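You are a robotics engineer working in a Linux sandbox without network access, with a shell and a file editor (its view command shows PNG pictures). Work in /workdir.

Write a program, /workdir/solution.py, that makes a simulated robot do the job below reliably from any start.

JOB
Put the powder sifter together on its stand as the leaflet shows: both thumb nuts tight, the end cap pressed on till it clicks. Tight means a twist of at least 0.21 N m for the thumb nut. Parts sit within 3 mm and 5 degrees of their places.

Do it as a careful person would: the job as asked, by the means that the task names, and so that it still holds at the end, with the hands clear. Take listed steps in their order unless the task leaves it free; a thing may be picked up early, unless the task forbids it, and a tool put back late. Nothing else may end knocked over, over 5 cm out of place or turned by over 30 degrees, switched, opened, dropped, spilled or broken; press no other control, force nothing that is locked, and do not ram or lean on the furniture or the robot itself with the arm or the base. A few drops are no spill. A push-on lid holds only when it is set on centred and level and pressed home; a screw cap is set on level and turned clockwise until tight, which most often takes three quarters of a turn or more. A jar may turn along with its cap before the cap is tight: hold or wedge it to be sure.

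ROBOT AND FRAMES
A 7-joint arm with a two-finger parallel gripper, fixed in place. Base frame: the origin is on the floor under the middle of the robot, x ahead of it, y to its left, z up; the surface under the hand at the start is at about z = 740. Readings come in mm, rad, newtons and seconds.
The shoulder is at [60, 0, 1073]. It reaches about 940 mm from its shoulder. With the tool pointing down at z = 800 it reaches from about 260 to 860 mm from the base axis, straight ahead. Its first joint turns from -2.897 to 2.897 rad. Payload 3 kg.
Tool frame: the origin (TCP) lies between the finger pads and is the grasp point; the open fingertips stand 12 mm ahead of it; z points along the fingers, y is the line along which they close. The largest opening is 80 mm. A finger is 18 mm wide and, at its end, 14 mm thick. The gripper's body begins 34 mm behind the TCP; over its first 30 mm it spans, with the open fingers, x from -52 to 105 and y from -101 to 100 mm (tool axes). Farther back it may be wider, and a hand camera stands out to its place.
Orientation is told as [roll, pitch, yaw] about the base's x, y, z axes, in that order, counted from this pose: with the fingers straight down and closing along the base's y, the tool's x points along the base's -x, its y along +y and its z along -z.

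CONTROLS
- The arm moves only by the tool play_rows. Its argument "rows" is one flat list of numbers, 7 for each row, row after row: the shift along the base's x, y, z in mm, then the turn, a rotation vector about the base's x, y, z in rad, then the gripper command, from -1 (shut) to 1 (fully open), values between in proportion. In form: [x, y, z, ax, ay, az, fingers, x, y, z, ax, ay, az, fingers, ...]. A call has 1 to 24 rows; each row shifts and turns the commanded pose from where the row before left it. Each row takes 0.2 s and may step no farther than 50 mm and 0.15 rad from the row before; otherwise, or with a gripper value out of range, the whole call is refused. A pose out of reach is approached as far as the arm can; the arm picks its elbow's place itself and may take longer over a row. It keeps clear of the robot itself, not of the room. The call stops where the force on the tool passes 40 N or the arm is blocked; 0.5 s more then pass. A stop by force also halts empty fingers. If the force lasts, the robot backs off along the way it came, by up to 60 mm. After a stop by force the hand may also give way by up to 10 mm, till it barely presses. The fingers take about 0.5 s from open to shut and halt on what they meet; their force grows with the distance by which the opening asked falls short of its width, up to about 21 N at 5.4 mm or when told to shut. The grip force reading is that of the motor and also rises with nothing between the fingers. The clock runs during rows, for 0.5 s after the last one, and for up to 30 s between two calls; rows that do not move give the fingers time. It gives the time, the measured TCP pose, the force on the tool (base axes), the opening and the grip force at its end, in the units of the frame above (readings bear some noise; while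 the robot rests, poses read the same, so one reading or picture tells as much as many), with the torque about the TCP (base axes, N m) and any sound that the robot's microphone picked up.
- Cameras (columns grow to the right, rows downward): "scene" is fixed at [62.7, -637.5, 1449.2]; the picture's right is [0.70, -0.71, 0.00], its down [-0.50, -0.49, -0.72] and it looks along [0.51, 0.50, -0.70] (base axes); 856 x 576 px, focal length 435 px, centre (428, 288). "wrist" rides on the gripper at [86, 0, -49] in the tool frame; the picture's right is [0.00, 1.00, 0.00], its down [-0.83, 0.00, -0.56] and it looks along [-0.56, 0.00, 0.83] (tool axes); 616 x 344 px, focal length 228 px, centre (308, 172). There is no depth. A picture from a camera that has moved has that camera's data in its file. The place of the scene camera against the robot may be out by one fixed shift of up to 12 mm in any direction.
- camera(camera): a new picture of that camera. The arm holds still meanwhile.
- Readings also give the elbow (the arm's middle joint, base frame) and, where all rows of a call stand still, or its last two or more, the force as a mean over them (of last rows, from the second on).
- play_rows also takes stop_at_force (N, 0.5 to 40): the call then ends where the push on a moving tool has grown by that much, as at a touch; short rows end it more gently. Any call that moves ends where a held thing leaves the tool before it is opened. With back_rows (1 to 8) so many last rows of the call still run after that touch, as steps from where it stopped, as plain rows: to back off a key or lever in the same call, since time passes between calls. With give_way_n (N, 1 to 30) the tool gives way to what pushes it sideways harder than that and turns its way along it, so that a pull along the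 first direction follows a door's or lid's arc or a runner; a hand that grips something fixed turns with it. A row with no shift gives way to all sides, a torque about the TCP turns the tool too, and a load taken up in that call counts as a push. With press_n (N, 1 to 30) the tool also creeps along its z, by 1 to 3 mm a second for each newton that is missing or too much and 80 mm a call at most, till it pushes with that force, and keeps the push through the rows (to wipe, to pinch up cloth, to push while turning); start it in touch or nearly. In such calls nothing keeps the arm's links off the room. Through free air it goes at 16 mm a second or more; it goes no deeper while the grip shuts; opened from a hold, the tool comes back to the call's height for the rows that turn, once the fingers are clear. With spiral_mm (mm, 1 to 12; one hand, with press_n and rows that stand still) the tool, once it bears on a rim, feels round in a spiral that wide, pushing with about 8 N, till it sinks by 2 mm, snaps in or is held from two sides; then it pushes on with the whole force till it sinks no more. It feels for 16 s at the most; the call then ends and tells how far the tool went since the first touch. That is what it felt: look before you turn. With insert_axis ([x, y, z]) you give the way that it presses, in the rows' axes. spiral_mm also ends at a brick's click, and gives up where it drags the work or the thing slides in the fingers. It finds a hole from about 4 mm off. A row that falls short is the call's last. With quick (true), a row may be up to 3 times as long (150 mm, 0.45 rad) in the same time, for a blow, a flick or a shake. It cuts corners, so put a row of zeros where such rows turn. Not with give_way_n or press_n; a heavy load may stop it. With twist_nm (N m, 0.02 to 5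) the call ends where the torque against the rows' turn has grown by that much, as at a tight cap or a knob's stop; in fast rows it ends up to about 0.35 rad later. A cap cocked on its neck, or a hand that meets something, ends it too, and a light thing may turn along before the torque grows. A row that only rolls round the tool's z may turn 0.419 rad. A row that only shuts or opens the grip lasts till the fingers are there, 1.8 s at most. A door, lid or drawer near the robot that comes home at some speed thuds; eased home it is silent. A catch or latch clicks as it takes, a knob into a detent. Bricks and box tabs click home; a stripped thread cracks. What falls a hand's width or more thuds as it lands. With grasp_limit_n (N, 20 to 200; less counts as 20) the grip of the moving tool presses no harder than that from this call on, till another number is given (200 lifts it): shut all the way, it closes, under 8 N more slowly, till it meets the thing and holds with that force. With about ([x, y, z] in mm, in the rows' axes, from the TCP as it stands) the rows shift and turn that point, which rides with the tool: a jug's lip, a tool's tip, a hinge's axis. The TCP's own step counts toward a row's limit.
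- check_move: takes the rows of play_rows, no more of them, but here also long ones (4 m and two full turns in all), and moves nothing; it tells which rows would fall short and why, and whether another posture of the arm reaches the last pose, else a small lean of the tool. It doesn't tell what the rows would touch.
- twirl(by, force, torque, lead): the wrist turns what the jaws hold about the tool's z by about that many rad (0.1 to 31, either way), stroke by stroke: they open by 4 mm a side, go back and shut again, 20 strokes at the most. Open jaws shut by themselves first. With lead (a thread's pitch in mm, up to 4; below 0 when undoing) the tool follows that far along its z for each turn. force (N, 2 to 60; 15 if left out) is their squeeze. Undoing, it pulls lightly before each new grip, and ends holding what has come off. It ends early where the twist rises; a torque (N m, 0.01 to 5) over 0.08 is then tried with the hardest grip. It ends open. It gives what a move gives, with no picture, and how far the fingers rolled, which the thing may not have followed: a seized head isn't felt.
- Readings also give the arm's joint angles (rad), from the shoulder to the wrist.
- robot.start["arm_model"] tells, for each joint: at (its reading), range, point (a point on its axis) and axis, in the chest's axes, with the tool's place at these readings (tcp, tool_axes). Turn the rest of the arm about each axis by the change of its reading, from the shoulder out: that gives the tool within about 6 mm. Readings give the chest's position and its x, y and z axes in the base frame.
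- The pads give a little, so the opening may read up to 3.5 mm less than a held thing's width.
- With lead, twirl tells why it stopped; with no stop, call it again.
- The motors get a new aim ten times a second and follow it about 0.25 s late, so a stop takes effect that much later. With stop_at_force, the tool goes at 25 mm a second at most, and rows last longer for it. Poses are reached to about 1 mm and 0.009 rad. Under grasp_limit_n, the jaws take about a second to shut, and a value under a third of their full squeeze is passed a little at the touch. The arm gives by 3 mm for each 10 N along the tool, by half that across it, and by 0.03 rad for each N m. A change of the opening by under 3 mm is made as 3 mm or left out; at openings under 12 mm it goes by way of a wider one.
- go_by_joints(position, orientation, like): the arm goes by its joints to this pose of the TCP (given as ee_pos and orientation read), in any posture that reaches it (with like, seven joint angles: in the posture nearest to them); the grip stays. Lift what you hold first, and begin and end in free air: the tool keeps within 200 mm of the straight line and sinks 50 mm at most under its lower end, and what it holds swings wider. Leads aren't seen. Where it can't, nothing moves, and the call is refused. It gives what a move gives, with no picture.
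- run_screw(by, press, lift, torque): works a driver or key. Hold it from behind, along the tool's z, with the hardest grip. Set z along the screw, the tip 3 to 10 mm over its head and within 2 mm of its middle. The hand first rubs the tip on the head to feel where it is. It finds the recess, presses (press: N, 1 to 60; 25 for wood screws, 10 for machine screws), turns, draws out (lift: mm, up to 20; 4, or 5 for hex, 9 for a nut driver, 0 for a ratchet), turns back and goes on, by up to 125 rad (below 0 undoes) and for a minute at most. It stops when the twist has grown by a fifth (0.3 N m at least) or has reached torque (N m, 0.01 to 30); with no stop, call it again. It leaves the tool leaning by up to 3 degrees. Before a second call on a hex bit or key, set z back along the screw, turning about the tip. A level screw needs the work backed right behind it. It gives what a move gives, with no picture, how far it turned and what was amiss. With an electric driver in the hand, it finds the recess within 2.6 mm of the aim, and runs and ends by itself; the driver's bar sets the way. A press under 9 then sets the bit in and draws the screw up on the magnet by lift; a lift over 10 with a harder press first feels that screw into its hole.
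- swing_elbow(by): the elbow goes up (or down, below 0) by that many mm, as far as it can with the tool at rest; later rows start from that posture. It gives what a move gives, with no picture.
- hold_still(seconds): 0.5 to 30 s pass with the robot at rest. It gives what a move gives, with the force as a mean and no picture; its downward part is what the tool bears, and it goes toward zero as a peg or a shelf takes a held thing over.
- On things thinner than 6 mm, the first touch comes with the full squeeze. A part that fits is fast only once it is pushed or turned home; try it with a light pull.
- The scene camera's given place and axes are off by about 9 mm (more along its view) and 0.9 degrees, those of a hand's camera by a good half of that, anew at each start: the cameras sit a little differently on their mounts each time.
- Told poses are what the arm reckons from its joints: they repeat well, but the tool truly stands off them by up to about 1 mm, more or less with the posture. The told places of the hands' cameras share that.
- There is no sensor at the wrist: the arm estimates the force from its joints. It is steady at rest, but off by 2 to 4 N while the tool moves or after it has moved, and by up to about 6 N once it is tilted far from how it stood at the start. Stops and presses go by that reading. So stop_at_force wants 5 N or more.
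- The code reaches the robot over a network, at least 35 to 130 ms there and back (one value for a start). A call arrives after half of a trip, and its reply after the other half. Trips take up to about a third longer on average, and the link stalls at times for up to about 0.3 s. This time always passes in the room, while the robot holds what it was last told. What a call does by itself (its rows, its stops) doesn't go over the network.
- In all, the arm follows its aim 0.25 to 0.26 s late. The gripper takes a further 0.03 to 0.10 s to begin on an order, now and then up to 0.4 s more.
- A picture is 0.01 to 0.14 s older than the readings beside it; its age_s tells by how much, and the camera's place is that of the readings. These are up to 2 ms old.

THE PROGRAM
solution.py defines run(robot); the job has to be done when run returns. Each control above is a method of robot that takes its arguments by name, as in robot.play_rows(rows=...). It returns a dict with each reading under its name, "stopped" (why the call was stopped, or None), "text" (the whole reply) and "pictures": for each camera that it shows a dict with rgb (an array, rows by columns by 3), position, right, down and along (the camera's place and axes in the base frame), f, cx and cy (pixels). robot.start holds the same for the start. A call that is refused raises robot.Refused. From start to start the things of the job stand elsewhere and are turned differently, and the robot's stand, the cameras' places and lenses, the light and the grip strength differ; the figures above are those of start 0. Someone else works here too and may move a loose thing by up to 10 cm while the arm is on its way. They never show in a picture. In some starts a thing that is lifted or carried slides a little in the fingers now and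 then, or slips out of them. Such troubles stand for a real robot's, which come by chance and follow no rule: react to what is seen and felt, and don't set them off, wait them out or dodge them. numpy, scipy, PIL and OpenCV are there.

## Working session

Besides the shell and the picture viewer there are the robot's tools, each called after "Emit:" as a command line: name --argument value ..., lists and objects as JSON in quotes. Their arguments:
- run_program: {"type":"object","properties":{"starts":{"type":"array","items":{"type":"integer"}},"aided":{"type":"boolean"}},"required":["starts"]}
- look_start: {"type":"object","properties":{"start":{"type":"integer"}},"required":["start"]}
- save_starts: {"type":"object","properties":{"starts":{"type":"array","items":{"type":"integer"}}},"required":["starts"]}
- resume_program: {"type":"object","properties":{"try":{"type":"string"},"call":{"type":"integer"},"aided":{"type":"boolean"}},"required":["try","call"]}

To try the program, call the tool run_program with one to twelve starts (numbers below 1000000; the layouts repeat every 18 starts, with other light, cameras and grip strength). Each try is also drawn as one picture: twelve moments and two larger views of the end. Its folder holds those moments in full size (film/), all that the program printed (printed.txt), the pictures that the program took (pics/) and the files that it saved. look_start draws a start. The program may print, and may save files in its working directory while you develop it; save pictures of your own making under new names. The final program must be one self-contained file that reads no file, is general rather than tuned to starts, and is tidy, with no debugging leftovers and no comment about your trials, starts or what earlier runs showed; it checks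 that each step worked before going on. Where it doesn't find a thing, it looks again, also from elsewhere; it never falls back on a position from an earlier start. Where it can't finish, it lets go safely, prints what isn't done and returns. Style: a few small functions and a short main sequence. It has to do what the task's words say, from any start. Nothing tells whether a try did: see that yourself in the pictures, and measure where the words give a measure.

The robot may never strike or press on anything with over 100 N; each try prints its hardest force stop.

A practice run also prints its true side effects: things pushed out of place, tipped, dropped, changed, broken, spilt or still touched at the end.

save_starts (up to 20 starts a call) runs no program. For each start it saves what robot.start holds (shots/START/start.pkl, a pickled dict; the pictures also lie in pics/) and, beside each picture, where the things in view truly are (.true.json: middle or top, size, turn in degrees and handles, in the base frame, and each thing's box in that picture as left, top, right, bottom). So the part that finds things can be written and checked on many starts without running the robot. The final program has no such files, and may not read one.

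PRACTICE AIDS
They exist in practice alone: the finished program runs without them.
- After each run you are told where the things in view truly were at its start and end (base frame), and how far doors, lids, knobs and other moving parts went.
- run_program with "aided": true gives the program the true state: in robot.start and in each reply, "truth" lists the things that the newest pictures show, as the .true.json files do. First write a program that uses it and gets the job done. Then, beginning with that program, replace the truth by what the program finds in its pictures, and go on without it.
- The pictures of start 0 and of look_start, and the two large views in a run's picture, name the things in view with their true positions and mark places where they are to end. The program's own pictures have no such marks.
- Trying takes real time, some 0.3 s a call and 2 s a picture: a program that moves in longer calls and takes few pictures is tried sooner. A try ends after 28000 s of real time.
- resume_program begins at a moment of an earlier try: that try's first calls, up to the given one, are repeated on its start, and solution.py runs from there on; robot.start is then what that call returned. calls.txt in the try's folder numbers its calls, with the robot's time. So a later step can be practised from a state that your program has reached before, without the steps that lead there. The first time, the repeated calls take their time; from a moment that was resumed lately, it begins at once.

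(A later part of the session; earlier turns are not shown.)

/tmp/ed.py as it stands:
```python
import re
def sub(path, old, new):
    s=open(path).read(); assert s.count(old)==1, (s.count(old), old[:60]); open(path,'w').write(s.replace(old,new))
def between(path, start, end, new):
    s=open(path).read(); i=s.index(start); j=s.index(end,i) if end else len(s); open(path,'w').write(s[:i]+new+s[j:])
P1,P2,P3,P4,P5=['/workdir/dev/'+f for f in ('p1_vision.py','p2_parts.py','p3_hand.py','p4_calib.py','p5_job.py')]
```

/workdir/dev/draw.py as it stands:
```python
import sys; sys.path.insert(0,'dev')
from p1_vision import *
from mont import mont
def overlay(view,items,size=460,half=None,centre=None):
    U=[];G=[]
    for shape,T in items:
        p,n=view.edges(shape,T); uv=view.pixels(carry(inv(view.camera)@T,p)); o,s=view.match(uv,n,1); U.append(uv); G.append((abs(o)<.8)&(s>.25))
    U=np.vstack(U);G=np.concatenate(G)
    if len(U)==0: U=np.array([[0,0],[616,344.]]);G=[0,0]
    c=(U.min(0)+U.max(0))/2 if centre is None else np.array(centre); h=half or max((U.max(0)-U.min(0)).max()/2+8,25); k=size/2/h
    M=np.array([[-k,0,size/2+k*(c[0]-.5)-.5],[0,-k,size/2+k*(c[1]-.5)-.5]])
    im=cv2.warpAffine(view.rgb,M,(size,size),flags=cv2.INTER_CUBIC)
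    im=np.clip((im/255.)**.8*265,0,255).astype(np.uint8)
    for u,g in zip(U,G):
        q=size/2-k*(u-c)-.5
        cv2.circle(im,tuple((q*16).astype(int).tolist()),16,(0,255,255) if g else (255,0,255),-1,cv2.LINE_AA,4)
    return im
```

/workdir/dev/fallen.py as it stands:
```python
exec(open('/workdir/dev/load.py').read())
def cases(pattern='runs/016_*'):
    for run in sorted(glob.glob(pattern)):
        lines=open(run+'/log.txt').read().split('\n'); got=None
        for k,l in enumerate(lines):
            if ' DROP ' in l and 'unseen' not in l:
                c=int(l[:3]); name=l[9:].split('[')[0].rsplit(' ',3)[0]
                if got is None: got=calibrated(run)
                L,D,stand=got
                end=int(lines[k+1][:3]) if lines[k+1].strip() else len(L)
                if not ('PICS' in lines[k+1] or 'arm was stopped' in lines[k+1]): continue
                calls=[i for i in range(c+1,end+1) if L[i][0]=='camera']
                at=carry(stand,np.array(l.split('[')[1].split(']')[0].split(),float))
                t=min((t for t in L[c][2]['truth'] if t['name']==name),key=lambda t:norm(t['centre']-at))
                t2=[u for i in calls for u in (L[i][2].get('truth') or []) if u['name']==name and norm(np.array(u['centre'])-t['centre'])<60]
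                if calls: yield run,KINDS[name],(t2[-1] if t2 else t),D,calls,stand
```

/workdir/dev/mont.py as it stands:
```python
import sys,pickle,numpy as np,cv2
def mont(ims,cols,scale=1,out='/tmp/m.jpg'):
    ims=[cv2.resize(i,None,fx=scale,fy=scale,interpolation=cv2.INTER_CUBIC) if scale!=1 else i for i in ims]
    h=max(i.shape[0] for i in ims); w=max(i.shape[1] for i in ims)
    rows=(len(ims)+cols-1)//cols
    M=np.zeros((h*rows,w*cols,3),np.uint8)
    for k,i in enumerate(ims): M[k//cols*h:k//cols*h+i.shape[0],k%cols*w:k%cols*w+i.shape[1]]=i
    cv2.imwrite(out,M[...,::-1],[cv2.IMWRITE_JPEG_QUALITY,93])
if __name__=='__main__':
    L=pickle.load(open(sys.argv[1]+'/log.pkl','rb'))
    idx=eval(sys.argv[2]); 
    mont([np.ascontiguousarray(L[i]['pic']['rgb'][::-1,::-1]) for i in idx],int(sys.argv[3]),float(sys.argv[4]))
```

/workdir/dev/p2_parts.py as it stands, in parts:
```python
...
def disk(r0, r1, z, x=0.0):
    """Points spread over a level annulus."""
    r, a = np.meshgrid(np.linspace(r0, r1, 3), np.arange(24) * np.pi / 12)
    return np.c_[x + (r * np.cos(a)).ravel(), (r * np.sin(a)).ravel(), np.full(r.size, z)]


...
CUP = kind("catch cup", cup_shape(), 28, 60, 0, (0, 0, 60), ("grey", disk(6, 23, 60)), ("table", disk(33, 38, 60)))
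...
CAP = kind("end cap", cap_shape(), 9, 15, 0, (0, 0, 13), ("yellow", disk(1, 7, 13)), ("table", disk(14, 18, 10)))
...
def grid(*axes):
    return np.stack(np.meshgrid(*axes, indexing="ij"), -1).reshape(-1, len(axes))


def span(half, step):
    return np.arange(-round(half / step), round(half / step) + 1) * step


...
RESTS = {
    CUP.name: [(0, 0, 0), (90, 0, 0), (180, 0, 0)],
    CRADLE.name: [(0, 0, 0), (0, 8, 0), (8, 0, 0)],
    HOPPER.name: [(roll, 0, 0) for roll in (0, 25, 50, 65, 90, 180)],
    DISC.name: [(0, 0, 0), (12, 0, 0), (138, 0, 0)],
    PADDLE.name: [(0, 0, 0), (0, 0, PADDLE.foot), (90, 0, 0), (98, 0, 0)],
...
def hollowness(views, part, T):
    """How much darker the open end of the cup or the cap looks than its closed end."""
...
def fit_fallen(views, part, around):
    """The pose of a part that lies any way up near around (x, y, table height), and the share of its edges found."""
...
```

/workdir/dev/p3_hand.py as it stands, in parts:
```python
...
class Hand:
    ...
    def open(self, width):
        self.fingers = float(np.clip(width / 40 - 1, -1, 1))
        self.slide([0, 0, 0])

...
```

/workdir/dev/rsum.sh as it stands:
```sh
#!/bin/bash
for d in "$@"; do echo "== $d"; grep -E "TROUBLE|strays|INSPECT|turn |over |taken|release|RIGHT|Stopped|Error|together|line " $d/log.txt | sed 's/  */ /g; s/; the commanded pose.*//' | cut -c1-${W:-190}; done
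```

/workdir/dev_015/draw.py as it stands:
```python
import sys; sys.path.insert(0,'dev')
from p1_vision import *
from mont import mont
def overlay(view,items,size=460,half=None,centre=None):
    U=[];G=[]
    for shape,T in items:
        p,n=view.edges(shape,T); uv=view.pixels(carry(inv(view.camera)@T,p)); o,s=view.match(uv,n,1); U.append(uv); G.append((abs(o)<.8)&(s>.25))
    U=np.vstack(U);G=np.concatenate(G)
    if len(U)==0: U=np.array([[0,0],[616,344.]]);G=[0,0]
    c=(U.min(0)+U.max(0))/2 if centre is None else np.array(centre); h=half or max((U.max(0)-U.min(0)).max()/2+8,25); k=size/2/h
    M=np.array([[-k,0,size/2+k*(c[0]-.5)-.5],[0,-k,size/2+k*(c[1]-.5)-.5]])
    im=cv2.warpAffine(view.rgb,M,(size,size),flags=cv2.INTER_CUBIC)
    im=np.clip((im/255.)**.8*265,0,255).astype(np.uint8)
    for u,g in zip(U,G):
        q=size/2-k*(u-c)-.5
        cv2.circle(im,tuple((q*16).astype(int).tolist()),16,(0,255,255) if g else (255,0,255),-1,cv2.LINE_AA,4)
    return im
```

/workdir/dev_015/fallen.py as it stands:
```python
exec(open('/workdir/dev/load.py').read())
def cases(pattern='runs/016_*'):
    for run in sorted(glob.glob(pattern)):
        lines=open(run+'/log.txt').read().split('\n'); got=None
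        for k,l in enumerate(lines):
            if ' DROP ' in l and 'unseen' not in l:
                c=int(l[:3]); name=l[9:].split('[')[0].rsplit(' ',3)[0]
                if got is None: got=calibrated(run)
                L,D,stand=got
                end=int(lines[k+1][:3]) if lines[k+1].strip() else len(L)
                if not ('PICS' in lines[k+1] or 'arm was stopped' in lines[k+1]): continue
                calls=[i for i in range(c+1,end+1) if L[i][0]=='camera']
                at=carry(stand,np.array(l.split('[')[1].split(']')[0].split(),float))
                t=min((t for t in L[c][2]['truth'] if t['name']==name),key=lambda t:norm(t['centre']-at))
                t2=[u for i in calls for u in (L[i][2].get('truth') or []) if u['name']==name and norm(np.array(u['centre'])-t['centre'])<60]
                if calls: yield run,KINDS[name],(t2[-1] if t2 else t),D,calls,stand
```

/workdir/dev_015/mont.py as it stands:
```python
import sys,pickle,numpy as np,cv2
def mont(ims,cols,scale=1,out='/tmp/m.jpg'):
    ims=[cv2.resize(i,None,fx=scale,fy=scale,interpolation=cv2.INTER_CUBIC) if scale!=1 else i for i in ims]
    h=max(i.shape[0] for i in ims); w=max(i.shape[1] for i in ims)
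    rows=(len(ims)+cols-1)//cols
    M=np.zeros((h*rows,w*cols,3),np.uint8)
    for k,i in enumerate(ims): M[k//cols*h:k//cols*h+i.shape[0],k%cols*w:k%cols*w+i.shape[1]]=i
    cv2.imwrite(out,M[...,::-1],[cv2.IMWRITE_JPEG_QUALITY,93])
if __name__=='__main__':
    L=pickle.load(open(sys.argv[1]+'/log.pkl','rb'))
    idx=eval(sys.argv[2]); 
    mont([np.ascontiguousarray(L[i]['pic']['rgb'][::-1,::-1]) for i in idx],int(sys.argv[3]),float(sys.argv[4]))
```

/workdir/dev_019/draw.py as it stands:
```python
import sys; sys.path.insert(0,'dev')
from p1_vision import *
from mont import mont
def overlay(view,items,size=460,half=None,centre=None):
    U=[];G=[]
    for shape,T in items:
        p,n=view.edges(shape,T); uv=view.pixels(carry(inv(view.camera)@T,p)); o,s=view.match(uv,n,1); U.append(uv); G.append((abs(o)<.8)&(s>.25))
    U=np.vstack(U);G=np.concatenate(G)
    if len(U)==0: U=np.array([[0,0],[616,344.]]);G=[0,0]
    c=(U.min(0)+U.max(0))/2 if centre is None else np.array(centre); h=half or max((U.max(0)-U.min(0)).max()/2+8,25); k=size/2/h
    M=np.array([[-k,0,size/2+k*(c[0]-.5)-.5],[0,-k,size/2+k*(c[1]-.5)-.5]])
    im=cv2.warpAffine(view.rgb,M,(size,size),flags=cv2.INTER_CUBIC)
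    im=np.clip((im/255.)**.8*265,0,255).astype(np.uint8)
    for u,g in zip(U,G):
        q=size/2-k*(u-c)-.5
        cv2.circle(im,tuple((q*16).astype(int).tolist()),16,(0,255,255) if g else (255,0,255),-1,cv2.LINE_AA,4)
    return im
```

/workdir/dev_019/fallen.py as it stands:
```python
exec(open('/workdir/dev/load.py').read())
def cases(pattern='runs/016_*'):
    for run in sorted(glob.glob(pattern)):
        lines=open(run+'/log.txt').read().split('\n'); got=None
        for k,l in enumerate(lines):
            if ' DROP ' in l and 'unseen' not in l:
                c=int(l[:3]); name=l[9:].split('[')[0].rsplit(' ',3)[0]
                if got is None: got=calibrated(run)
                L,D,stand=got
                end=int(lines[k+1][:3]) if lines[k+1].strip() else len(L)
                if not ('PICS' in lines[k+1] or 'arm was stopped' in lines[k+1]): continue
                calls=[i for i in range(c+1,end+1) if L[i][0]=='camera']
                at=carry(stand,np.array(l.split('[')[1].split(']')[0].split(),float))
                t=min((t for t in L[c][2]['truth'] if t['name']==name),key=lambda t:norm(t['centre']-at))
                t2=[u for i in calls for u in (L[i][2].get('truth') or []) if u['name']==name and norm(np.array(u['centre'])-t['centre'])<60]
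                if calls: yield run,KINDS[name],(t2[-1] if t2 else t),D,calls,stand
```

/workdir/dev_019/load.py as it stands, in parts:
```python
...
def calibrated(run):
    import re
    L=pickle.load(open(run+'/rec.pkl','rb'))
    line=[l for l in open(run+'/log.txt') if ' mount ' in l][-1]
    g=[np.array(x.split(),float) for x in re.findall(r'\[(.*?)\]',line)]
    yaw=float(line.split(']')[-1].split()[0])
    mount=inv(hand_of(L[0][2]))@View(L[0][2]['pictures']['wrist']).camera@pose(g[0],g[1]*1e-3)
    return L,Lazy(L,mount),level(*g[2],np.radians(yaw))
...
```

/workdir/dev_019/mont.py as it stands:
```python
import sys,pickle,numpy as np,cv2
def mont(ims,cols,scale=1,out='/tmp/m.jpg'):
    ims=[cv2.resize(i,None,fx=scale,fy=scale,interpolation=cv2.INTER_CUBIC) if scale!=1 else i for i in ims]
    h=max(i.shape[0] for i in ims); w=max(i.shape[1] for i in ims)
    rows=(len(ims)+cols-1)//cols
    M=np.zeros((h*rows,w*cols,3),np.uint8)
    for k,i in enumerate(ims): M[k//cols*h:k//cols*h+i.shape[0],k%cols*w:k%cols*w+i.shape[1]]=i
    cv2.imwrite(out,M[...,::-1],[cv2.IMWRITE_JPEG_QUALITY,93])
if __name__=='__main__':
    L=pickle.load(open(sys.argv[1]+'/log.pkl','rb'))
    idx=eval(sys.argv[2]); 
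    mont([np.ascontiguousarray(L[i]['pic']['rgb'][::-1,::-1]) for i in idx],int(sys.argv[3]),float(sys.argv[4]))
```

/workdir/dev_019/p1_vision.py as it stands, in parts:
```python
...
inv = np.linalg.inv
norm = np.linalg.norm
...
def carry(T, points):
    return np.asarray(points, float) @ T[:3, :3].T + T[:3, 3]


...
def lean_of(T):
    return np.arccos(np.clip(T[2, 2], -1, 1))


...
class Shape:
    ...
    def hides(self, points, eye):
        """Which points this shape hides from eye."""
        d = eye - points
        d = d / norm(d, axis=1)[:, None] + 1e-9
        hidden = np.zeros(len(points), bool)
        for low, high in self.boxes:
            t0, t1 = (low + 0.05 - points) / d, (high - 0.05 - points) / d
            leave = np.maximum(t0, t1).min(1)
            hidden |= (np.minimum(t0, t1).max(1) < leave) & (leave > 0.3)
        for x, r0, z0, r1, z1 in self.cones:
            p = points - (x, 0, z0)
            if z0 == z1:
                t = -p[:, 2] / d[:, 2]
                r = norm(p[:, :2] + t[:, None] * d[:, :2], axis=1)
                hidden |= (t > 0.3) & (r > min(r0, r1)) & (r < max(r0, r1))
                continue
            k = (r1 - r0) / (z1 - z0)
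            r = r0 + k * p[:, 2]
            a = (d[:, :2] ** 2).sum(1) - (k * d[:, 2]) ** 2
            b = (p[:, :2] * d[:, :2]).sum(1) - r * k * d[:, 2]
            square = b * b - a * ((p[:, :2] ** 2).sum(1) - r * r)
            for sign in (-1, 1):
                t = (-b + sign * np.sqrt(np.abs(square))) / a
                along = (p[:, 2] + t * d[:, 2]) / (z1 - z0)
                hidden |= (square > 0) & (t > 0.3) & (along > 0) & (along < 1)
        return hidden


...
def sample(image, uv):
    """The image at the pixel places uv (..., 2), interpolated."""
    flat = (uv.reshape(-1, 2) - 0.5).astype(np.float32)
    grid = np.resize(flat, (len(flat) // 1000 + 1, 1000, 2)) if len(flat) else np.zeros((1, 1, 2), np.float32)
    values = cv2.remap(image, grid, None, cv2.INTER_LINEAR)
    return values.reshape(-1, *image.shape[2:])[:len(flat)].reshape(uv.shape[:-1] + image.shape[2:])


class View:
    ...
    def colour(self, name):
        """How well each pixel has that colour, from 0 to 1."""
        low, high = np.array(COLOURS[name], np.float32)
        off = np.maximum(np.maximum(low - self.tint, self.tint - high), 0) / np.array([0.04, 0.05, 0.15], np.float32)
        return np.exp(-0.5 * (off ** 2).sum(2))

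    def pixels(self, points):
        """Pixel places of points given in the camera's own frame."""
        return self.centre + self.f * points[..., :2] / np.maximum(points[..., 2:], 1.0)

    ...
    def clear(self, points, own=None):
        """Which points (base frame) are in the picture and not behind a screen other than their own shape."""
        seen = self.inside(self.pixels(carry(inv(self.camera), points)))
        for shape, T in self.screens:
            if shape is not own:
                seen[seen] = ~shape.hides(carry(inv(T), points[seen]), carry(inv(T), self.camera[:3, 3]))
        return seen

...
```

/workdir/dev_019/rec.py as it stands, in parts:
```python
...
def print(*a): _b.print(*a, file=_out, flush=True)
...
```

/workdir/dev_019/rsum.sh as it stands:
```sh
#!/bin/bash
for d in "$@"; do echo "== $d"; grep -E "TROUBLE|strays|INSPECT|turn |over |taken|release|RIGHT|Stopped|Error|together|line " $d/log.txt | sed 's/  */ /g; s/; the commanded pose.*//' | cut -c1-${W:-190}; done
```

```bash
cd /workdir; W=210 dev/rsum.sh runs/020_start87 runs/020_start88
```

```text
== runs/020_start87
 96 TROUBLE the arm was stopped on its way (stopped in row 24: the arm was blocked
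182 TROUBLE the arm was stopped on its way (stopped in row 10: the arm was blocked
244 TROUBLE the arm was stopped on its way (stopped in row 12: the arm was blocked (hand on something outside)
316 TROUBLE the arm was stopped on its way (stopped in row 22: the arm was blocked
The sifter is put together.
== runs/020_start88
 47 TROUBLE TIPPED on purpose
 69 strays catch cup [707. 308.]0.57 [753. 342.]0.38 [864. 118.]0.24 [-66. 689.]0.14
105 TROUBLE the catch cup is not to be seen
126 strays catch cup [707. 308.]0.56 [753. 342.]0.39 [883. 137.]0.29 [-66. 685.]0.14
162 TROUBLE the catch cup is not to be seen
183 strays catch cup [707. 308.]0.56 [751. 345.]0.40 [860. 113.]0.22 [-68. 679.]0.13
219 TROUBLE the catch cup is not to be seen
240 strays catch cup [707. 308.]0.56 [751. 345.]0.37 [853. 107.]0.16 [-66. 681.]0.14
276 TROUBLE the catch cup is not to be seen
297 strays catch cup [707. 308.]0.56 [751. 345.]0.38 [858. 116.]0.24 [-66. 685.]0.14
333 TROUBLE the catch cup is not to be seen
Stopped: the catch cup is not to be seen. Not done: catch cup, hopper cradle, sifter hopper, sieve disc, sifter paddle, bridge bar, thumb nut, thumb nut, sifter crank, end cap.
```

```bash
cd /workdir; W=210 dev/rsum.sh runs/020_start89 runs/020_start90; grep -E "inspected|LOST" runs/020_start88/log.txt | head -8; grep -E -B3 "TROUBLE" runs/020_start87/log.txt | cut -c1-250; cat dev/calls.py
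```

```text
== runs/020_start89
 46 TROUBLE TIPPED on purpose
 68 strays catch cup [ 516. -139.]0.51 [ 606. -424.]0.37 [264. 359.]0.37 [ 561. -460.]0.26
 82 INSPECT truth catch cup [506 -135 767] 90 est 89.98 off [0.6 -0.3 0.8]
 82 RIGHTING catch cup
 82 turn 168.63 gaps [9.3 9.9 13.6 4.8 46.4 85.1] [47.7 56.3 66.6 13.7 102.9 99.0] leans 49.88 40.11 left 0.00 twist 0.65 width 53.50
 86 over 0.78 [0.0 -0.1 35.3] [0.1 -0.2 -0.1] [2.276 -1.141 -2.155 1.632 -1.007 1.874 0.105]
 90 taken 54.40
 93 release 54.40 [0.1 -0.3 -0.1] None
101 INSPECT truth catch cup [480 -130 770] 0 est 0.11 off [0.5 -0.5 0.6]
163 TROUBLE the arm was stopped on its way (stopped in row 18: the arm was blocked
235 TROUBLE TIPPED on purpose
257 strays sieve disc [378. 404.]0.57 [ 387. -466.]0.30 [ 609. -433.]0.30 [ 543. -463.]0.22
264 INSPECT truth sieve disc [375 409 766] 12 est 11.58 off [0.7 -0.2 0.5]
264 RIGHTING sieve disc
264 turn 11.21 gaps [10.0 12.4 31.0 31.0 97.0 99.0] [32.5 46.5 72.5 72.5 138.5 99.0] leans 11.58 0.00 left 0.00 twist 1.22 width 7.80
270 over 0.86 [-0.0 0.1 35.1] [0.3 0.2 0.1] [2.859 -1.262 -1.782 2.161 -1.503 1.419 -0.3]
274 taken 7.70
279 release 7.70 [16.1 -119.0 105.3] None
287 TROUBLE the sieve disc is not to be seen
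295 strays sieve disc [267. 170.]0.67 [393. 452.]0.59 [267. -82.]0.56 [ 396. -463.]0.38
302 INSPECT truth sieve disc [393 456 759] 0 est 0.30 off [-0.1 0.4 1.0]
336 TROUBLE the arm was stopped on its way (stopped in row 14: the arm was blocked
The sifter is put together.
== runs/020_start90
 79 TROUBLE TIPPED on purpose
101 strays sifter hopper [670. -16.]0.28 [ 559. -663.]0.20 [ 190. -753.]0.17 [ 576. -532.]0.13
108 INSPECT truth sifter hopper [663 -28 780] 49 est 49.34 off [0.2 0.2 0.3]
108 RIGHTING sifter hopper
108 turn 29.23 gaps [7.8 7.5 19.7 18.3 82.7 99.0] [63.1 75.5 94.8 66.7 149.3 99.0] leans 29.30 20.05 left 0.00 twist 0.59 width 3.50
111 over 0.88 [-0.2 0.3 34.7] [0.1 0.1 -0.2] [0.499 0.848 -0.501 1.499 0.141 1.335 -0.611]
115 taken 3.60
117 release 3.60 [0.0 0.8 -0.1] None
125 INSPECT truth sifter hopper [723 -22 776] 0 est 0.07 off [0.6 -0.2 -0.2]
203 TROUBLE TIPPED on purpose
220 strays bridge bar [567. -57.]0.29 [ 731. -525.]0.03
226 INSPECT truth bridge bar [568 -60 746] 0 est 0.82 off [-0.0 0.4 -0.3]
305 TROUBLE TIPPED on purpose
328 strays sifter crank [ 668. -141.]0.68
335 INSPECT truth sifter crank [657 -141 751] 90 est 90.56 off [0.3 -0.3 -0.1]
335 RIGHTING sifter crank
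335 turn 1164.25 gaps [8.0 8.3 21.1 27.5 15.6 59.5] [15.6 22.0 27.9 7.6 55.0 99.0] leans 13.72 48.70 left 55.58 twist 0.66 width 64
342 over 0.95 [-0.3 0.4 35.5] [-0.3 -0.1 0.2] [0.115 0.777 -0.33 1.695 0.117 0.904 -0.682]
346 taken 63.60
349 release 63.60 [0.8 -0.1 0.1] None
358 INSPECT truth sifter crank [707 -35 751] 90 est 90.26 off [-0.5 -0.3 -0.4]
358 RIGHTING sifter crank
358 turn 279.54 gaps [6.6 17.5 21.5 12.5 28.9 74.5] [33.7 37.7 39.1 16.4 56.3 99.0] leans 26.41 57.30 left 10.89 twist 0.88 width 15.50
362 over 0.00 [0.3 0.2 35.1] [-0.0 0.0 0.1] [-0.124 0.761 -0.087 1.688 0.709 0.866 -1.543]
362 TROUBLE the fingers do not get round the fallen sifter crank
383 strays sifter crank [717. -29.]0.66
390 INSPECT truth sifter crank [707 -35 751] 90 est 90.41 off [-0.4 -0.0 -0.2]
390 RIGHTING sifter crank
390 turn 281.90 gaps [6.6 17.5 21.3 12.2 29.0 74.1] [33.7 37.7 39.1 16.4 56.3 99.0] leans 26.57 57.30 left 10.89 twist 0.88 width 15.50
396 over 0.00 [-0.3 -0.4 35.0] [-0.2 0.0 -0.4] [0.08 0.798 -0.335 1.667 0.901 0.962 -1.628]
396 TROUBLE the fingers do not get round the fallen sifter crank
417 strays sifter crank [717. -29.]0.65
424 INSPECT truth sifter crank [707 -35 751] 90 est 90.41 off [-0.5 -0.0 -0.0]
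424 RIGHTING sifter crank
424 turn 282.10 gaps [6.6 17.4 21.2 12.2 28.6 74.1] [33.7 37.7 39.1 16.4 56.2 99.0] leans 26.63 57.30 left 10.89 twist 0.87 width 15.50
430 over 0.00 [0.2 0.2 34.4] [-0.1 0.3 0.0] [0.127 0.812 -0.391 1.662 0.941 0.988 -1.648]
430 TROUBLE the fingers do not get round the fallen sifter crank
451 strays sifter crank [717. -29.]0.65
458 INSPECT truth sifter crank [707 -35 751] 90 est 90.31 off [-0.8 -0.2 -0.2]
458 RIGHTING sifter crank
458 turn 280.28 gaps [6.6 17.5 21.5 12.4 28.5 74.8] [33.7 37.7 39.1 16.4 56.3 99.0] leans 26.44 57.30 left 10.89 twist 0.87 width 15.50
464 over 0.00 [-0.9 0.6 35.7] [-0.1 -0.1 -0.0] [0.309 0.885 -0.628 1.656 1.127 1.1 -1.717]
464 TROUBLE the fingers do not get round the fallen sifter crank
485 strays sifter crank [715. -27.]0.65
492 INSPECT truth sifter crank [707 -35 751] 90 est 90.31 off [-0.6 -0.2 -0.3]
492 RIGHTING sifter crank
492 turn 280.25 gaps [6.6 17.5 21.6 12.4 28.7 74.8] [33.7 37.7 39.1 16.4 56.2 99.0] leans 26.43 57.30 left 10.89 twist 0.87 width 15.50
497 over 0.00 [0.3 -0.2 35.5] [0.1 -0.3 -0.2] [0.232 0.852 -0.529 1.655 1.054 1.052 -1.688]
497 TROUBLE the fingers do not get round the fallen sifter crank
Stopped: the fingers do not get round the fallen sifter crank. Not done: sifter crank, end cap.
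 50 LOST catch cup [{'name': 'catch cup', 'centre': [706.0, 317.0, 773.0], 'size': [55.0, 55.0, 60.0], 'yaw': -80.0, 'tilt': 103, 'foot_top_z': [733.0, 813.0]}]
 76   inspected catch cup [686.3 294.3 768.2] 89.18 0.32
 83   inspected catch cup [685.8 291.1 767.5] 88.50 0.31
 90   inspected catch cup [704.7 312.4 767.8] 89.59 0.20
 97   inspected catch cup [847.6 121.9 767.9] 90.05 0.21
105   inspected catch cup [-65.9 661.6 767.8] 88.93 0.12
133   inspected catch cup [497.3 433.5 768.7] 90.56 0.14
140   inspected catch cup [686.7 292.9 768.0] 88.93 0.32
 90   approach [-0.6 0.4 -0.1] [357.5 597.4 740.0] 0.95
 95   held [-0.2 1.1 -0.0 0.1] [0.2 -0.1 -0.9 -0.0] 0.41 0.86 SUNK
 95     true-est (hand) [0.1 -0.3 -0.1] tilt 0 est 0.27
 96 TROUBLE the arm was stopped on its way (stopped in row 24: the arm was blocked; the commanded pose is now the measured one)
--
175   approach [-0.6 0.3 1.0] [669.5 238.1 752.7] 0.89
180   held [-0.4 0.2 -0.3 -0.0] [-0.2 0.0 0.2 0.0] 0.79 0.79 
180     true-est (hand) [1.3 -0.2 -0.5] tilt 1 est 0.23
182 TROUBLE the arm was stopped on its way (stopped in row 10: the arm was blocked; the commanded pose is now the measured one)
--
237   approach [-0.5 -0.4 0.7] [641.4 418.8 740.5] 0.98
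242   held [-0.1 0.3 -0.4 -0.0] [0.0 -0.0 0.2 0.0] 0.87 0.87 
242     true-est (hand) [0.2 -0.6 -0.3] tilt 0 est 0.09
244 TROUBLE the arm was stopped on its way (stopped in row 12: the arm was blocked (hand on something outside); the commanded pose is now the measured one)
--
310   approach [-0.0 -0.2 0.3] [219.7 508.9 740.3] 0.56
315   held [-0.0 0.2 -0.2 -0.0] [0.0 0.0 0.0 0.0] 0.58 0.58 
315     true-est (hand) [0.6 0.3 -0.3] tilt 0 est 0.01
316 TROUBLE the arm was stopped on its way (stopped in row 22: the arm was blocked; the commanded pose is now the measured one)
import pickle,sys
L=pickle.load(open(sys.argv[1]+'/rec.pkl','rb'))
for i in eval(sys.argv[2]):
    n,kw,r=L[i]
    print(i,n,len(kw.get('rows',[]))//7,{k:v for k,v in kw.items() if k!='rows'},*[r.get(k,'') for k in ('ee_pos','orientation','ft_force','gripper_width','joint angles')],(r.get('stopped') or '')[:110],r.get('heard') or '')
```

```bash
cd /workdir; cat > dev/q.py <<'E'
import pickle,sys,numpy as np
L=pickle.load(open(sys.argv[1]+'/rec.pkl','rb'))
for i in eval(sys.argv[2]):
    n,kw,r=L[i]
    if n=='camera': continue
    print(i,n[:5],len(kw.get('rows',[]))//7,np.round(r['ee_pos']).astype(int),*[np.round(r.get(k,''),2) for k in ('orientation','joint angles')],np.round(r['elbow']).astype(int),(r.get('stopped') or '')[:60])
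E
python3 dev/q.py runs/020_start89 "range(38,96)"; python3 dev/q.py runs/020_start87 "[95,96,181,182,243,244,316]"
```

```text
38 play_ 3 [383 300 791] [ 0.   -0.    1.83] [ 1.21  0.35 -0.38  2.56  0.45  0.29 -1.41] [ 152  157 1344] 
39 play_ 4 [383 299 826] [ 0.   -0.    1.83] [ 1.28  0.23 -0.48  2.58  0.3   0.36 -1.31] [ 138  127 1364] 
41 play_ 24 [ 500 -136 1013] [0.   0.76 0.4 ] [ 0.72  0.31 -0.92  1.98 -0.18  1.6  -0.6 ] [ 213   46 1358] 
42 play_ 10 [ 500 -137  798] [-0.    1.26  0.39] [ 0.49  1.06 -0.67  1.64 -0.05  1.7  -0.63] [ 356   99 1170] 
43 play_ 3 [ 500 -137  798] [-0.    1.26  0.39] [ 0.49  1.06 -0.67  1.65 -0.05  1.7  -0.63] [ 356   99 1170] 
44 hold_ 0 [ 500 -137  798] [-0.    1.26  0.39] [ 0.49  1.06 -0.67  1.65 -0.05  1.7  -0.63] [ 356   99 1170] 
45 play_ 12 [ 500 -136 1001] [-0.01 -0.    0.39] [ 0.68 -0.3  -0.97  2.45 -0.32  0.88 -0.45] [  66  -83 1389] 
46 play_ 3 [ 500 -137 1001] [-0.01 -0.    0.4 ] [ 0.68 -0.3  -0.97  2.45 -0.32  0.88 -0.46] [  66  -83 1389] 
47 play_ 3 [ 500 -137 1001] [-0.01 -0.    0.4 ] [ 0.68 -0.3  -0.97  2.45 -0.32  0.88 -0.46] [  66  -83 1389] 
48 play_ 3 [ 499 -137 1061] [-0.01 -0.    0.4 ] [ 0.65 -0.41 -0.89  2.37 -0.37  1.06 -0.41] [  36  -99 1383] 
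50 play_ 17 [ 446  460 1050] [0.   0.28 0.  ] [ 1.07  0.3  -0.3   1.71  0.3   1.35  0.69] [ 162  137 1351] 
52 play_ 10 [ 445  169 1050] [0.   0.27 0.  ] [ 0.89 -0.24 -0.49  2.32  0.    1.28  0.42] [  88  -27 1397] 
54 play_ 10 [ 446 -120 1051] [-0.    0.28  0.  ] [ 0.61 -0.37 -0.82  2.35 -0.31  1.35 -0.02] [  45  -84 1388] 
56 play_ 17 [ 593 -210 1051] [0.   0.28 2.  ] [ 0.83  0.03 -1.17  2.17 -0.25  0.78 -2.17] [ 144  -21 1388] 
58 play_ 12 [ 644  157 1050] [0.   0.28 2.9 ] [ 1.16  0.12 -0.89  2.1  -0.07  0.71 -2.57] [ 155   57 1380] 
60 play_ 24 [ 575  449 1051] [-0.    0.28 -0.14] [ 1.24  0.79 -0.94  1.21  0.76  1.67  0.51] [ 207  223 1261] 
61 play_ 9 [ 550  551 1051] [-0.    0.28 -1.2 ] [ 1.45  0.82 -1.03  1.31  0.98  1.37  1.59] [ 162  250 1258] 
63 play_ 20 [ 351  370 1051] [0.   0.28 1.2 ] [ 2.02 -0.11 -1.06  2.14 -0.16  1.33 -0.17] [ 122   37 1391] 
65 play_ 8 [ 309  149 1050] [-0.    0.28  0.4 ] [ 1.38 -0.86 -0.76  2.65 -0.42  1.48  0.59] [  77 -208 1324] 
67 play_ 13 [ 341  -36 1050] [ 0.    0.29 -1.  ] [ 0.66 -1.03 -0.82  2.73 -0.42  1.4   1.3 ] [ -93 -196 1285] 
69 play_ 24 [414 -54 990] [0.   0.06 1.88] [ 1.16 -1.35 -1.17  2.68 -1.17  1.57 -1.14] [  10 -307 1174] 
70 play_ 10 [434 -59 855] [ 0.   -0.01  2.76] [ 1.25 -1.4  -1.61  2.66 -1.52  1.41 -2.  ] [  41 -322 1123] 
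72 play_ 22 [392 -68 855] [-0.    0.01  0.65] [ 1.09 -1.04 -1.58  2.79 -1.38  1.08  0.04] [   7 -280 1232] 
74 play_ 22 [407 -27 856] [-0.   -0.   -1.44] [ 1.08 -0.27 -1.32  2.85 -0.66  0.44  1.83] [ 100  -95 1383] 
76 play_ 24 [ 496 -110  971] [ 0.  -0.   1.3] [ 1.25 -1.06 -1.38  2.42 -1.08  1.31 -0.78] [  53 -280 1242] 
77 play_ 13 [ 538 -150  854] [ 0.   -0.    2.61] [ 1.44 -1.3  -1.68  2.27 -1.43  1.31 -2.07] [ 100 -315 1150] 
79 play_ 18 [ 494 -152  856] [0.  0.  0.5] [ 1.31 -1.13 -1.7   2.41 -1.35  1.17  0.01] [  65 -302 1198] 
81 play_ 18 [ 516 -115  855] [-0.    0.   -1.59] [ 1.52 -0.76 -1.84  2.41 -1.08  0.85  2.07] [ 127 -238 1287] 
83 play_ 24 [ 565 -112  871] [-0.    0.87  0.39] [ 2.27 -1.03 -2.09  1.61 -0.93  1.99  0.07] [ 304 -176 1199] 
84 play_ 2 [ 564 -112  803] [-0.    0.88  0.39] [ 2.31 -1.14 -2.15  1.58 -1.    1.92  0.09] [ 318 -179 1163] 
86 play_ 1 [ 554 -116  792] [0.   0.86 0.38] [ 2.28 -1.14 -2.15  1.63 -1.01  1.87  0.1 ] [ 311 -189 1163] 
87 play_ 9 [ 528 -127  770] [-0.    0.87  0.38] [ 2.22 -1.14 -2.17  1.72 -1.04  1.82  0.13] [ 299 -204 1162] 
88 play_ 3 [ 528 -127  770] [0.   0.87 0.38] [ 2.22 -1.14 -2.17  1.72 -1.03  1.83  0.13] [ 300 -203 1161] 
89 play_ 4 [ 528 -126  805] [0.   0.87 0.38] [ 2.19 -1.09 -2.13  1.75 -1.    1.86  0.12] [ 291 -203 1182] 
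91 play_ 24 [ 480 -132  886] [-0.   -0.7   1.25] [ 1.04 -1.44 -1.73  2.46 -0.98  0.99 -1.14] [ -29 -313 1099] 
92 play_ 2 [ 480 -133  815] [-0.   -0.7   1.25] [ 1.11 -1.42 -1.91  2.42 -1.04  0.85 -1.21] [ -10 -318 1093] 
93 play_ 8 [ 480 -133  795] [-0.   -0.7   1.26] [ 1.13 -1.43 -1.96  2.4  -1.06  0.84 -1.24] [  -5 -320 1086] 
94 play_ 3 [ 480 -132  795] [-0.   -0.7   1.26] [ 1.14 -1.43 -1.96  2.4  -1.06  0.83 -1.23] [  -5 -320 1086] 
95 play_ 5 [ 469 -163  833] [-0.   -0.7   1.26] [ 1.05 -1.4  -1.86  2.41 -0.97  0.93 -1.29] [ -29 -313 1102] 
96 play_ 24 [   2  592 1030] [-0.01  0.81  2.37] [ 1.87  0.65 -0.06  1.26 -0.4   1.92 -0.57] [ -10  247 1275] stopped in row 24: the arm was blocked; the commanded pose i
181 play_ 24 [  57  606 1015] [ 0.   -0.    2.27] [ 1.09  0.26  0.52  1.92 -0.15  1.   -0.6 ] [  93  151 1361] 
182 play_ 16 [  34  593 1017] [-0.01  0.96  2.32] [ 1.58  0.79  0.35  1.12 -0.67  2.14 -0.48] [  29  279 1239] stopped in row 10: the arm was blocked; the commanded pose i
243 play_ 24 [  78  559 1018] [-0.   -0.   -2.52] [ 0.96  0.11  0.59  2.1  -0.07  0.95 -2.17] [  81  110 1380] 
244 play_ 16 [  15  573 1023] [ 0.96  0.01 -2.35] [ 1.54  0.73  0.44  1.24 -0.68  2.13 -2.  ] [  32  268 1258] stopped in row 12: the arm was blocked (hand on something ou
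316 play_ 24 [ 17 575 983] [-0.    0.96  2.36] [ 1.67  0.74  0.22  1.28 -0.58  2.02 -0.46] [  14  269 1253] stopped in row 22: the arm was blocked; the commanded pose i
```

```bash
cd /workdir; ls runs/020_start87/ runs/020_start87/film runs/020_start87/pics | head -50; python3 - <<'E'
import sys; sys.path.insert(0,'dev')
from mont import mont
import pickle,cv2,numpy as np
ims=[]
for r in ('020_start87','020_start88','020_start89','020_start90'):
    L=pickle.load(open(f'runs/{r}/rec.pkl','rb')); ims.append(cv2.resize(np.asarray(L[0][2]['pictures']['scene']['rgb']),(640,430)))
cv2.imwrite('/tmp/m.jpg',np.vstack([np.hstack(ims[:2]),np.hstack(ims[2:])])[...,::-1])
E
```

```text
runs/020_start87/:
calls.txt
film
film.png
log.txt
pics
printed.txt
rec.pkl
solution.py

runs/020_start87/film:
00_0s.png
01_28s.png
02_64s.png
03_108s.png
04_143s.png
05_184s.png
06_255s.png
07_329s.png
08_414s.png
09_516s.png
10_681s.png
11_828s.png

runs/020_start87/pics:
000_scene.json
000_scene.png
000_wrist.json
000_wrist.png
003_wrist.json
003_wrist.png
006_wrist.json
006_wrist.png
009_wrist.json
009_wrist.png
011_wrist.json
011_wrist.png
014_wrist.json
014_wrist.png
018_wrist.json
018_wrist.png
021_wrist.json
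021_wrist.png
024_wrist.json
024_wrist.png
027_wrist.json
027_wrist.png
030_wrist.json
030_wrist.png
034_wrist.json
```

View /tmp/m.jpg

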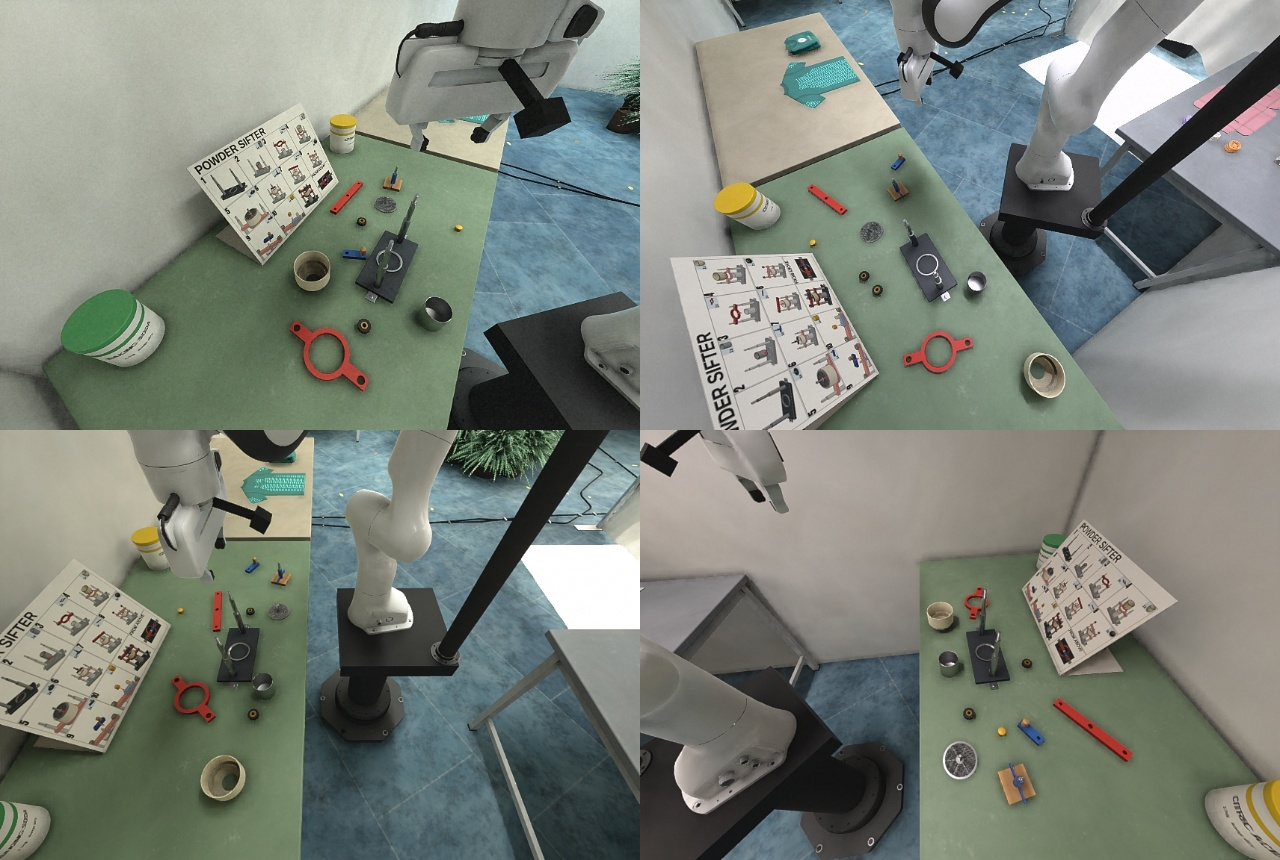

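```bash
cd /workdir; cat > /tmp/t1.py <<'E'
exec(open('/workdir/dev/load.py').read())
for run in sorted(glob.glob('runs/015_*'))+sorted(glob.glob('runs/016_*'))[:8]:
    L,D,stand=calibrated(run); V=[D[i] for i in D if i<22]
    out=[]
    for axis,(xs,ys) in enumerate(((span(800,4),np.arange(-100,100,10)),(np.arange(-300,300,20),span(700,4)))):
        P=carry(stand,grid(xs,ys,[0]))
        bare=np.max([sample(v.colour('table'),v.pixels(carry(inv(v.camera),P)))*v.clear(P) for v in V],0).reshape(len(xs),-1)
        m=(bare>0.7).mean(1-axis)>0.5; a=(xs,ys)[axis]; out+=[a[m].min(),a[m].max()]
    print(run[-7:],out,carry(inv(stand),(0,0,740)).round())
E
python3 /tmp/t1.py
```

```text
start61 [np.int64(-608), np.int64(608), np.int64(-208), np.int64(260)] [  71. -579.   -1.]
start62 [np.int64(-608), np.int64(608), np.int64(-208), np.int64(256)] [  69. -530.   -1.]
start63 [np.int64(-608), np.int64(604), np.int64(-208), np.int64(232)] [ 120. -530.   -1.]
start64 [np.int64(-608), np.int64(608), np.int64(-208), np.int64(504)] [ 222. -579.    0.]
start65 [np.int64(-608), np.int64(608), np.int64(-208), np.int64(280)] [ 170. -530.   -0.]
start66 [np.int64(-608), np.int64(608), np.int64(-208), np.int64(496)] [ 119. -580.    0.]
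start67 [np.int64(-608), np.int64(608), np.int64(-208), np.int64(260)] [ 221. -531.   -1.]
start68 [np.int64(-604), np.int64(608), np.int64(-208), np.int64(240)] [ 220. -580.   -0.]
start69 [np.int64(-604), np.int64(608), np.int64(-208), np.int64(284)] [  21. -530.   -0.]
start70 [np.int64(-608), np.int64(608), np.int64(-208), np.int64(276)] [  73. -580.   -0.]
start71 [np.int64(-608), np.int64(608), np.int64(-208), np.int64(488)] [ 170. -480.   -0.]
start72 [np.int64(-604), np.int64(612), np.int64(-208), np.int64(504)] [ 220. -630.    1.]
start73 [np.int64(-608), np.int64(608), np.int64(-208), np.int64(292)] [ 119. -631.   -1.]
start74 [np.int64(-604), np.int64(608), np.int64(-208), np.int64(264)] [ 120. -531.   -0.]
start75 [np.int64(-608), np.int64(608), np.int64(-208), np.int64(276)] [ 170. -580.   -0.]
start76 [np.int64(-608), np.int64(608), np.int64(-208), np.int64(272)] [ 121. -630.    0.]
start77 [np.int64(-608), np.int64(608), np.int64(-208), np.int64(292)] [ 170. -580.    0.]
start78 [np.int64(-608), np.int64(608), np.int64(-208), np.int64(284)] [ 122. -579.    0.]
start79 [np.int64(-608), np.int64(612), np.int64(-208), np.int64(500)] [  69. -580.    0.]
start80 [np.int64(-608), np.int64(608), np.int64(-208), np.int64(256)] [  71. -530.    0.]
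```

```bash
cd /workdir; python3 dev/q.py runs/020_start90 "range(358,364)"; cat > /tmp/t1.py <<'E'
exec(open('/workdir/dev/load.py').read())
L,D,stand=calibrated('runs/020_start90')
c=[i for i in D if 350<i<362]; print(c)
ims=[D[c[-1]].rgb, D[c[-2]].rgb]
L,D,stand=calibrated('runs/020_start88')
c=[i for i in D if 69<i<=76]; print(c)
ims+=[D[i].rgb for i in c[:2]]
cv2.imwrite('/tmp/m.jpg',np.vstack([np.hstack(ims[:2]),np.hstack(ims[2:])])[...,::-1])
RESTS[CUP.name]+=[(78,0,0),(102,0,0)]
t=time.time(); T,s=fit_fallen([D[i] for i in c],CUP,np.array([707,308,740.])); print(T[:3,3],np.degrees(lean_of(T)),s,time.time()-t)
E
python3 /tmp/t1.py
```

```text
359 play_ 24 [714 -83 946] [ 0.28 -0.37  0.79] [-0.12  0.51 -0.13  1.7   0.6   1.08 -1.41] [ 282  -38 1309] 
360 play_ 4 [714 -83 809] [ 0.28 -0.37  0.79] [-0.13  0.74 -0.1   1.69  0.7   0.89 -1.54] [ 330  -44 1251] 
362 play_ 1 [714 -74 796] [ 0.28 -0.37  0.79] [-0.12  0.76 -0.09  1.69  0.71  0.87 -1.54] [ 334  -42 1245] 
363 play_ 3 [714 -74 796] [ 0.28 -0.37  0.79] [-0.12  0.76 -0.09  1.69  0.71  0.87 -1.54] [ 334  -42 1245] 
[354, 356, 358, 361]
[72, 74, 76]
[687.30115638 294.2947663  766.52607635] 76.45165278480732 0.7106109324758842 2.6762709617614746
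```

View /tmp/m.jpg

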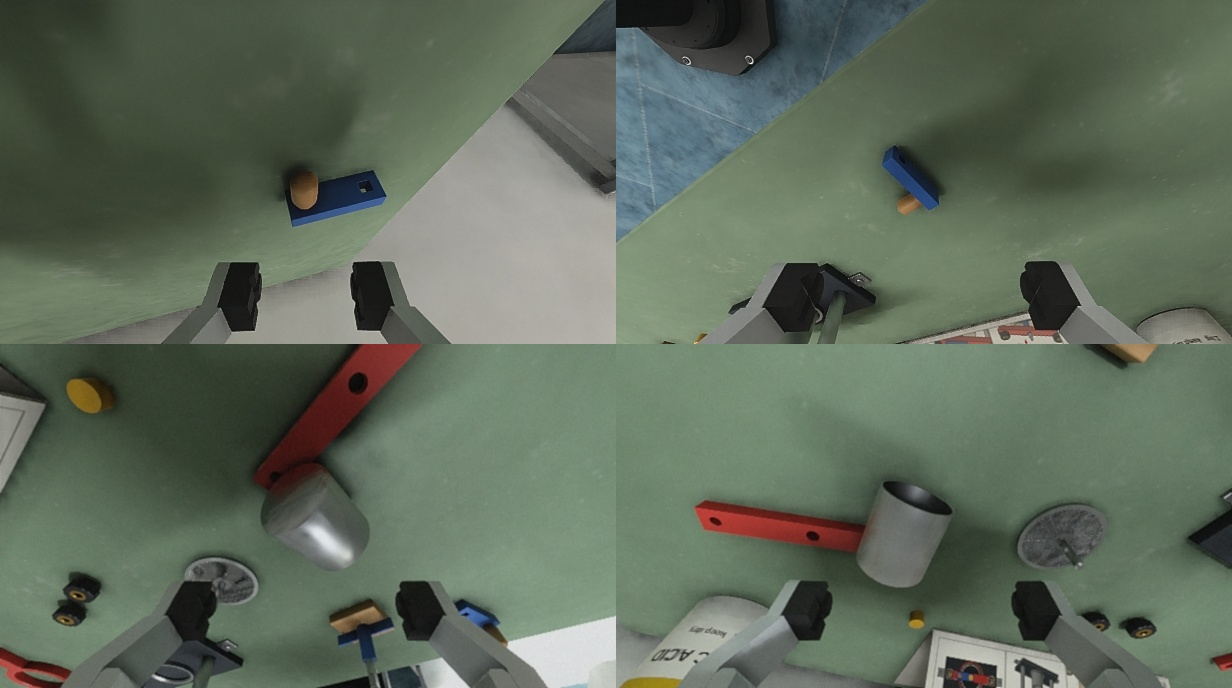

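```bash
cd /workdir; cat > /tmp/e1.py <<'E'
exec(open('/tmp/ed.py').read())
sub(P1,'''        d = eye - points
        d = d / norm(d, axis=1)[:, None] + 1e-9
''','''        far = norm(eye - points, axis=1)
        d = (eye - points) / far[:, None] + 1e-9
''')
sub(P1,'''            leave = np.maximum(t0, t1).min(1)
            hidden |= (np.minimum(t0, t1).max(1) < leave) & (leave > 0.3)''','''            leave = np.minimum(np.maximum(t0, t1).min(1), far)
            hidden |= (np.minimum(t0, t1).max(1) < leave) & (leave > 0.3)''')
sub(P1,"hidden |= (t > 0.3) & (r > min","hidden |= (t > 0.3) & (t < far) & (r > min")
sub(P1,"hidden |= (square > 0) & (t > 0.3) & (along","hidden |= (square > 0) & (t > 0.3) & (t < far) & (along")
sub(P2,"CUP.name: [(0, 0, 0), (90, 0, 0), (180, 0, 0)],","CUP.name: [(roll, 0, 0) for roll in (0, 12, 78, 90, 102, 180)],")
E
python3 /tmp/e1.py; cat > /tmp/t1.py <<'E'
exec(open('/workdir/dev/fallen.py').read())
def feats(views,part,T):
    out=[]
    for z in (0,part.height):
        o=[]
        for v in views:
            spots=carry(T,disk(0,part.radius*(0.7 if part is CUP else 0.25),z)); sight=v.camera[:3,3]-spots[0]
            facing=np.sign(z-1)*sight@T[:3,2]/norm(sight)
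            if facing>0.1 and v.clear(spots).mean()>0.9:
                t=sample(v.tint,v.pixels(carry(inv(v.camera),spots)))[:,2]
                o.append('f%.1f c%.1f m%.1f q%.1f s%.2f'%(facing,t[0],t.mean(),np.percentile(t,20),t.std()))
        out.append(' ; '.join(o))
    return ' || '.join(out)
C=[(r,p,t,D,calls) for r,p,t,D,calls,s in cases() if p in (CUP,CAP)]
for r,c,t in (('runs/020_start88',[72,74,76],dict(centre=[706,317,773],tilt=103)),('runs/020_start89',[78,80,82],dict(centre=[506,-135,767],tilt=90)),('runs/017_start85',[87,89,91],dict(centre=[376,-112,770],tilt=180))):
    L,D,s=calibrated(r); C.append((r,CUP,t,D,[i for i in D if c[0]-2<=i<=c[-1]][-3:]))
for r,p,t,D,calls in C:
    V=[D[i] for i in calls[-3:]]
    T,s=fit_fallen(V,p,np.r_[t['centre'][:2],740.])
    print(r[-2:],p.name[-3:],t['tilt'],round(np.degrees(lean_of(T))),'%.2f'%s,'%.2f'%hollowness(V,p,T),feats(V,p,T))
E
python3 /tmp/t1.py
```

```text
73 cup 90 90 0.59 0.29 f0.6 c-0.4 m-0.4 q-0.4 s0.07 ; f0.3 c-0.4 m-0.4 q-0.5 s0.05 || 
76 cup 90 78 0.10 0.05 f0.1 c-0.1 m-0.1 q-0.1 s0.02 || f0.3 c-0.4 m-0.4 q-0.4 s0.03
79 cap 90 91 0.77 0.17 f0.4 c-0.7 m-0.7 q-0.8 s0.03 || f0.5 c-0.4 m-0.4 q-0.4 s0.03
80 cup 90 89 0.65 0.13 f0.2 c-0.4 m-0.4 q-0.4 s0.06 ; f0.4 c-0.5 m-0.5 q-0.5 s0.07 || 
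81 cup 90 90 0.75 0.21 f0.3 c-0.6 m-0.6 q-0.7 s0.14 || f0.4 c-1.1 m-1.2 q-1.4 s0.14
81 cap 180 178 0.92 3.30 f0.9 c-1.4 m-1.3 q-1.4 s0.16 ; f0.9 c-1.7 m-1.5 q-1.7 s0.27 ; f0.9 c-1.7 m-1.6 q-1.7 s0.20 || 
83 cup 90 90 0.84 0.01 f0.3 c-0.8 m-0.8 q-0.8 s0.08 ; f0.3 c-0.6 m-0.6 q-0.7 s0.13 || 
83 cap 90 91 0.87 0.28 f0.5 c-1.2 m-1.1 q-1.3 s0.25 || f0.4 c-0.5 m-0.5 q-0.5 s0.02
88 cup 103 77 0.71 0.13 f0.3 c-0.1 m-0.6 q-1.2 s0.52 || f0.5 c-0.6 m-0.7 q-1.0 s0.28
89 cup 90 90 0.70 0.24 f0.4 c-0.4 m-0.4 q-0.5 s0.10 || f0.2 c-1.1 m-1.1 q-1.2 s0.11 ; f0.1 c-0.9 m-1.0 q-1.0 s0.15
85 cup 180 180 0.66 0.96 f0.6 c0.1 m0.1 q0.1 s0.12 ; f0.6 c-0.1 m-0.1 q-0.2 s0.09 ; f0.8 c0.6 m0.4 q0.2 s0.27 || 
```

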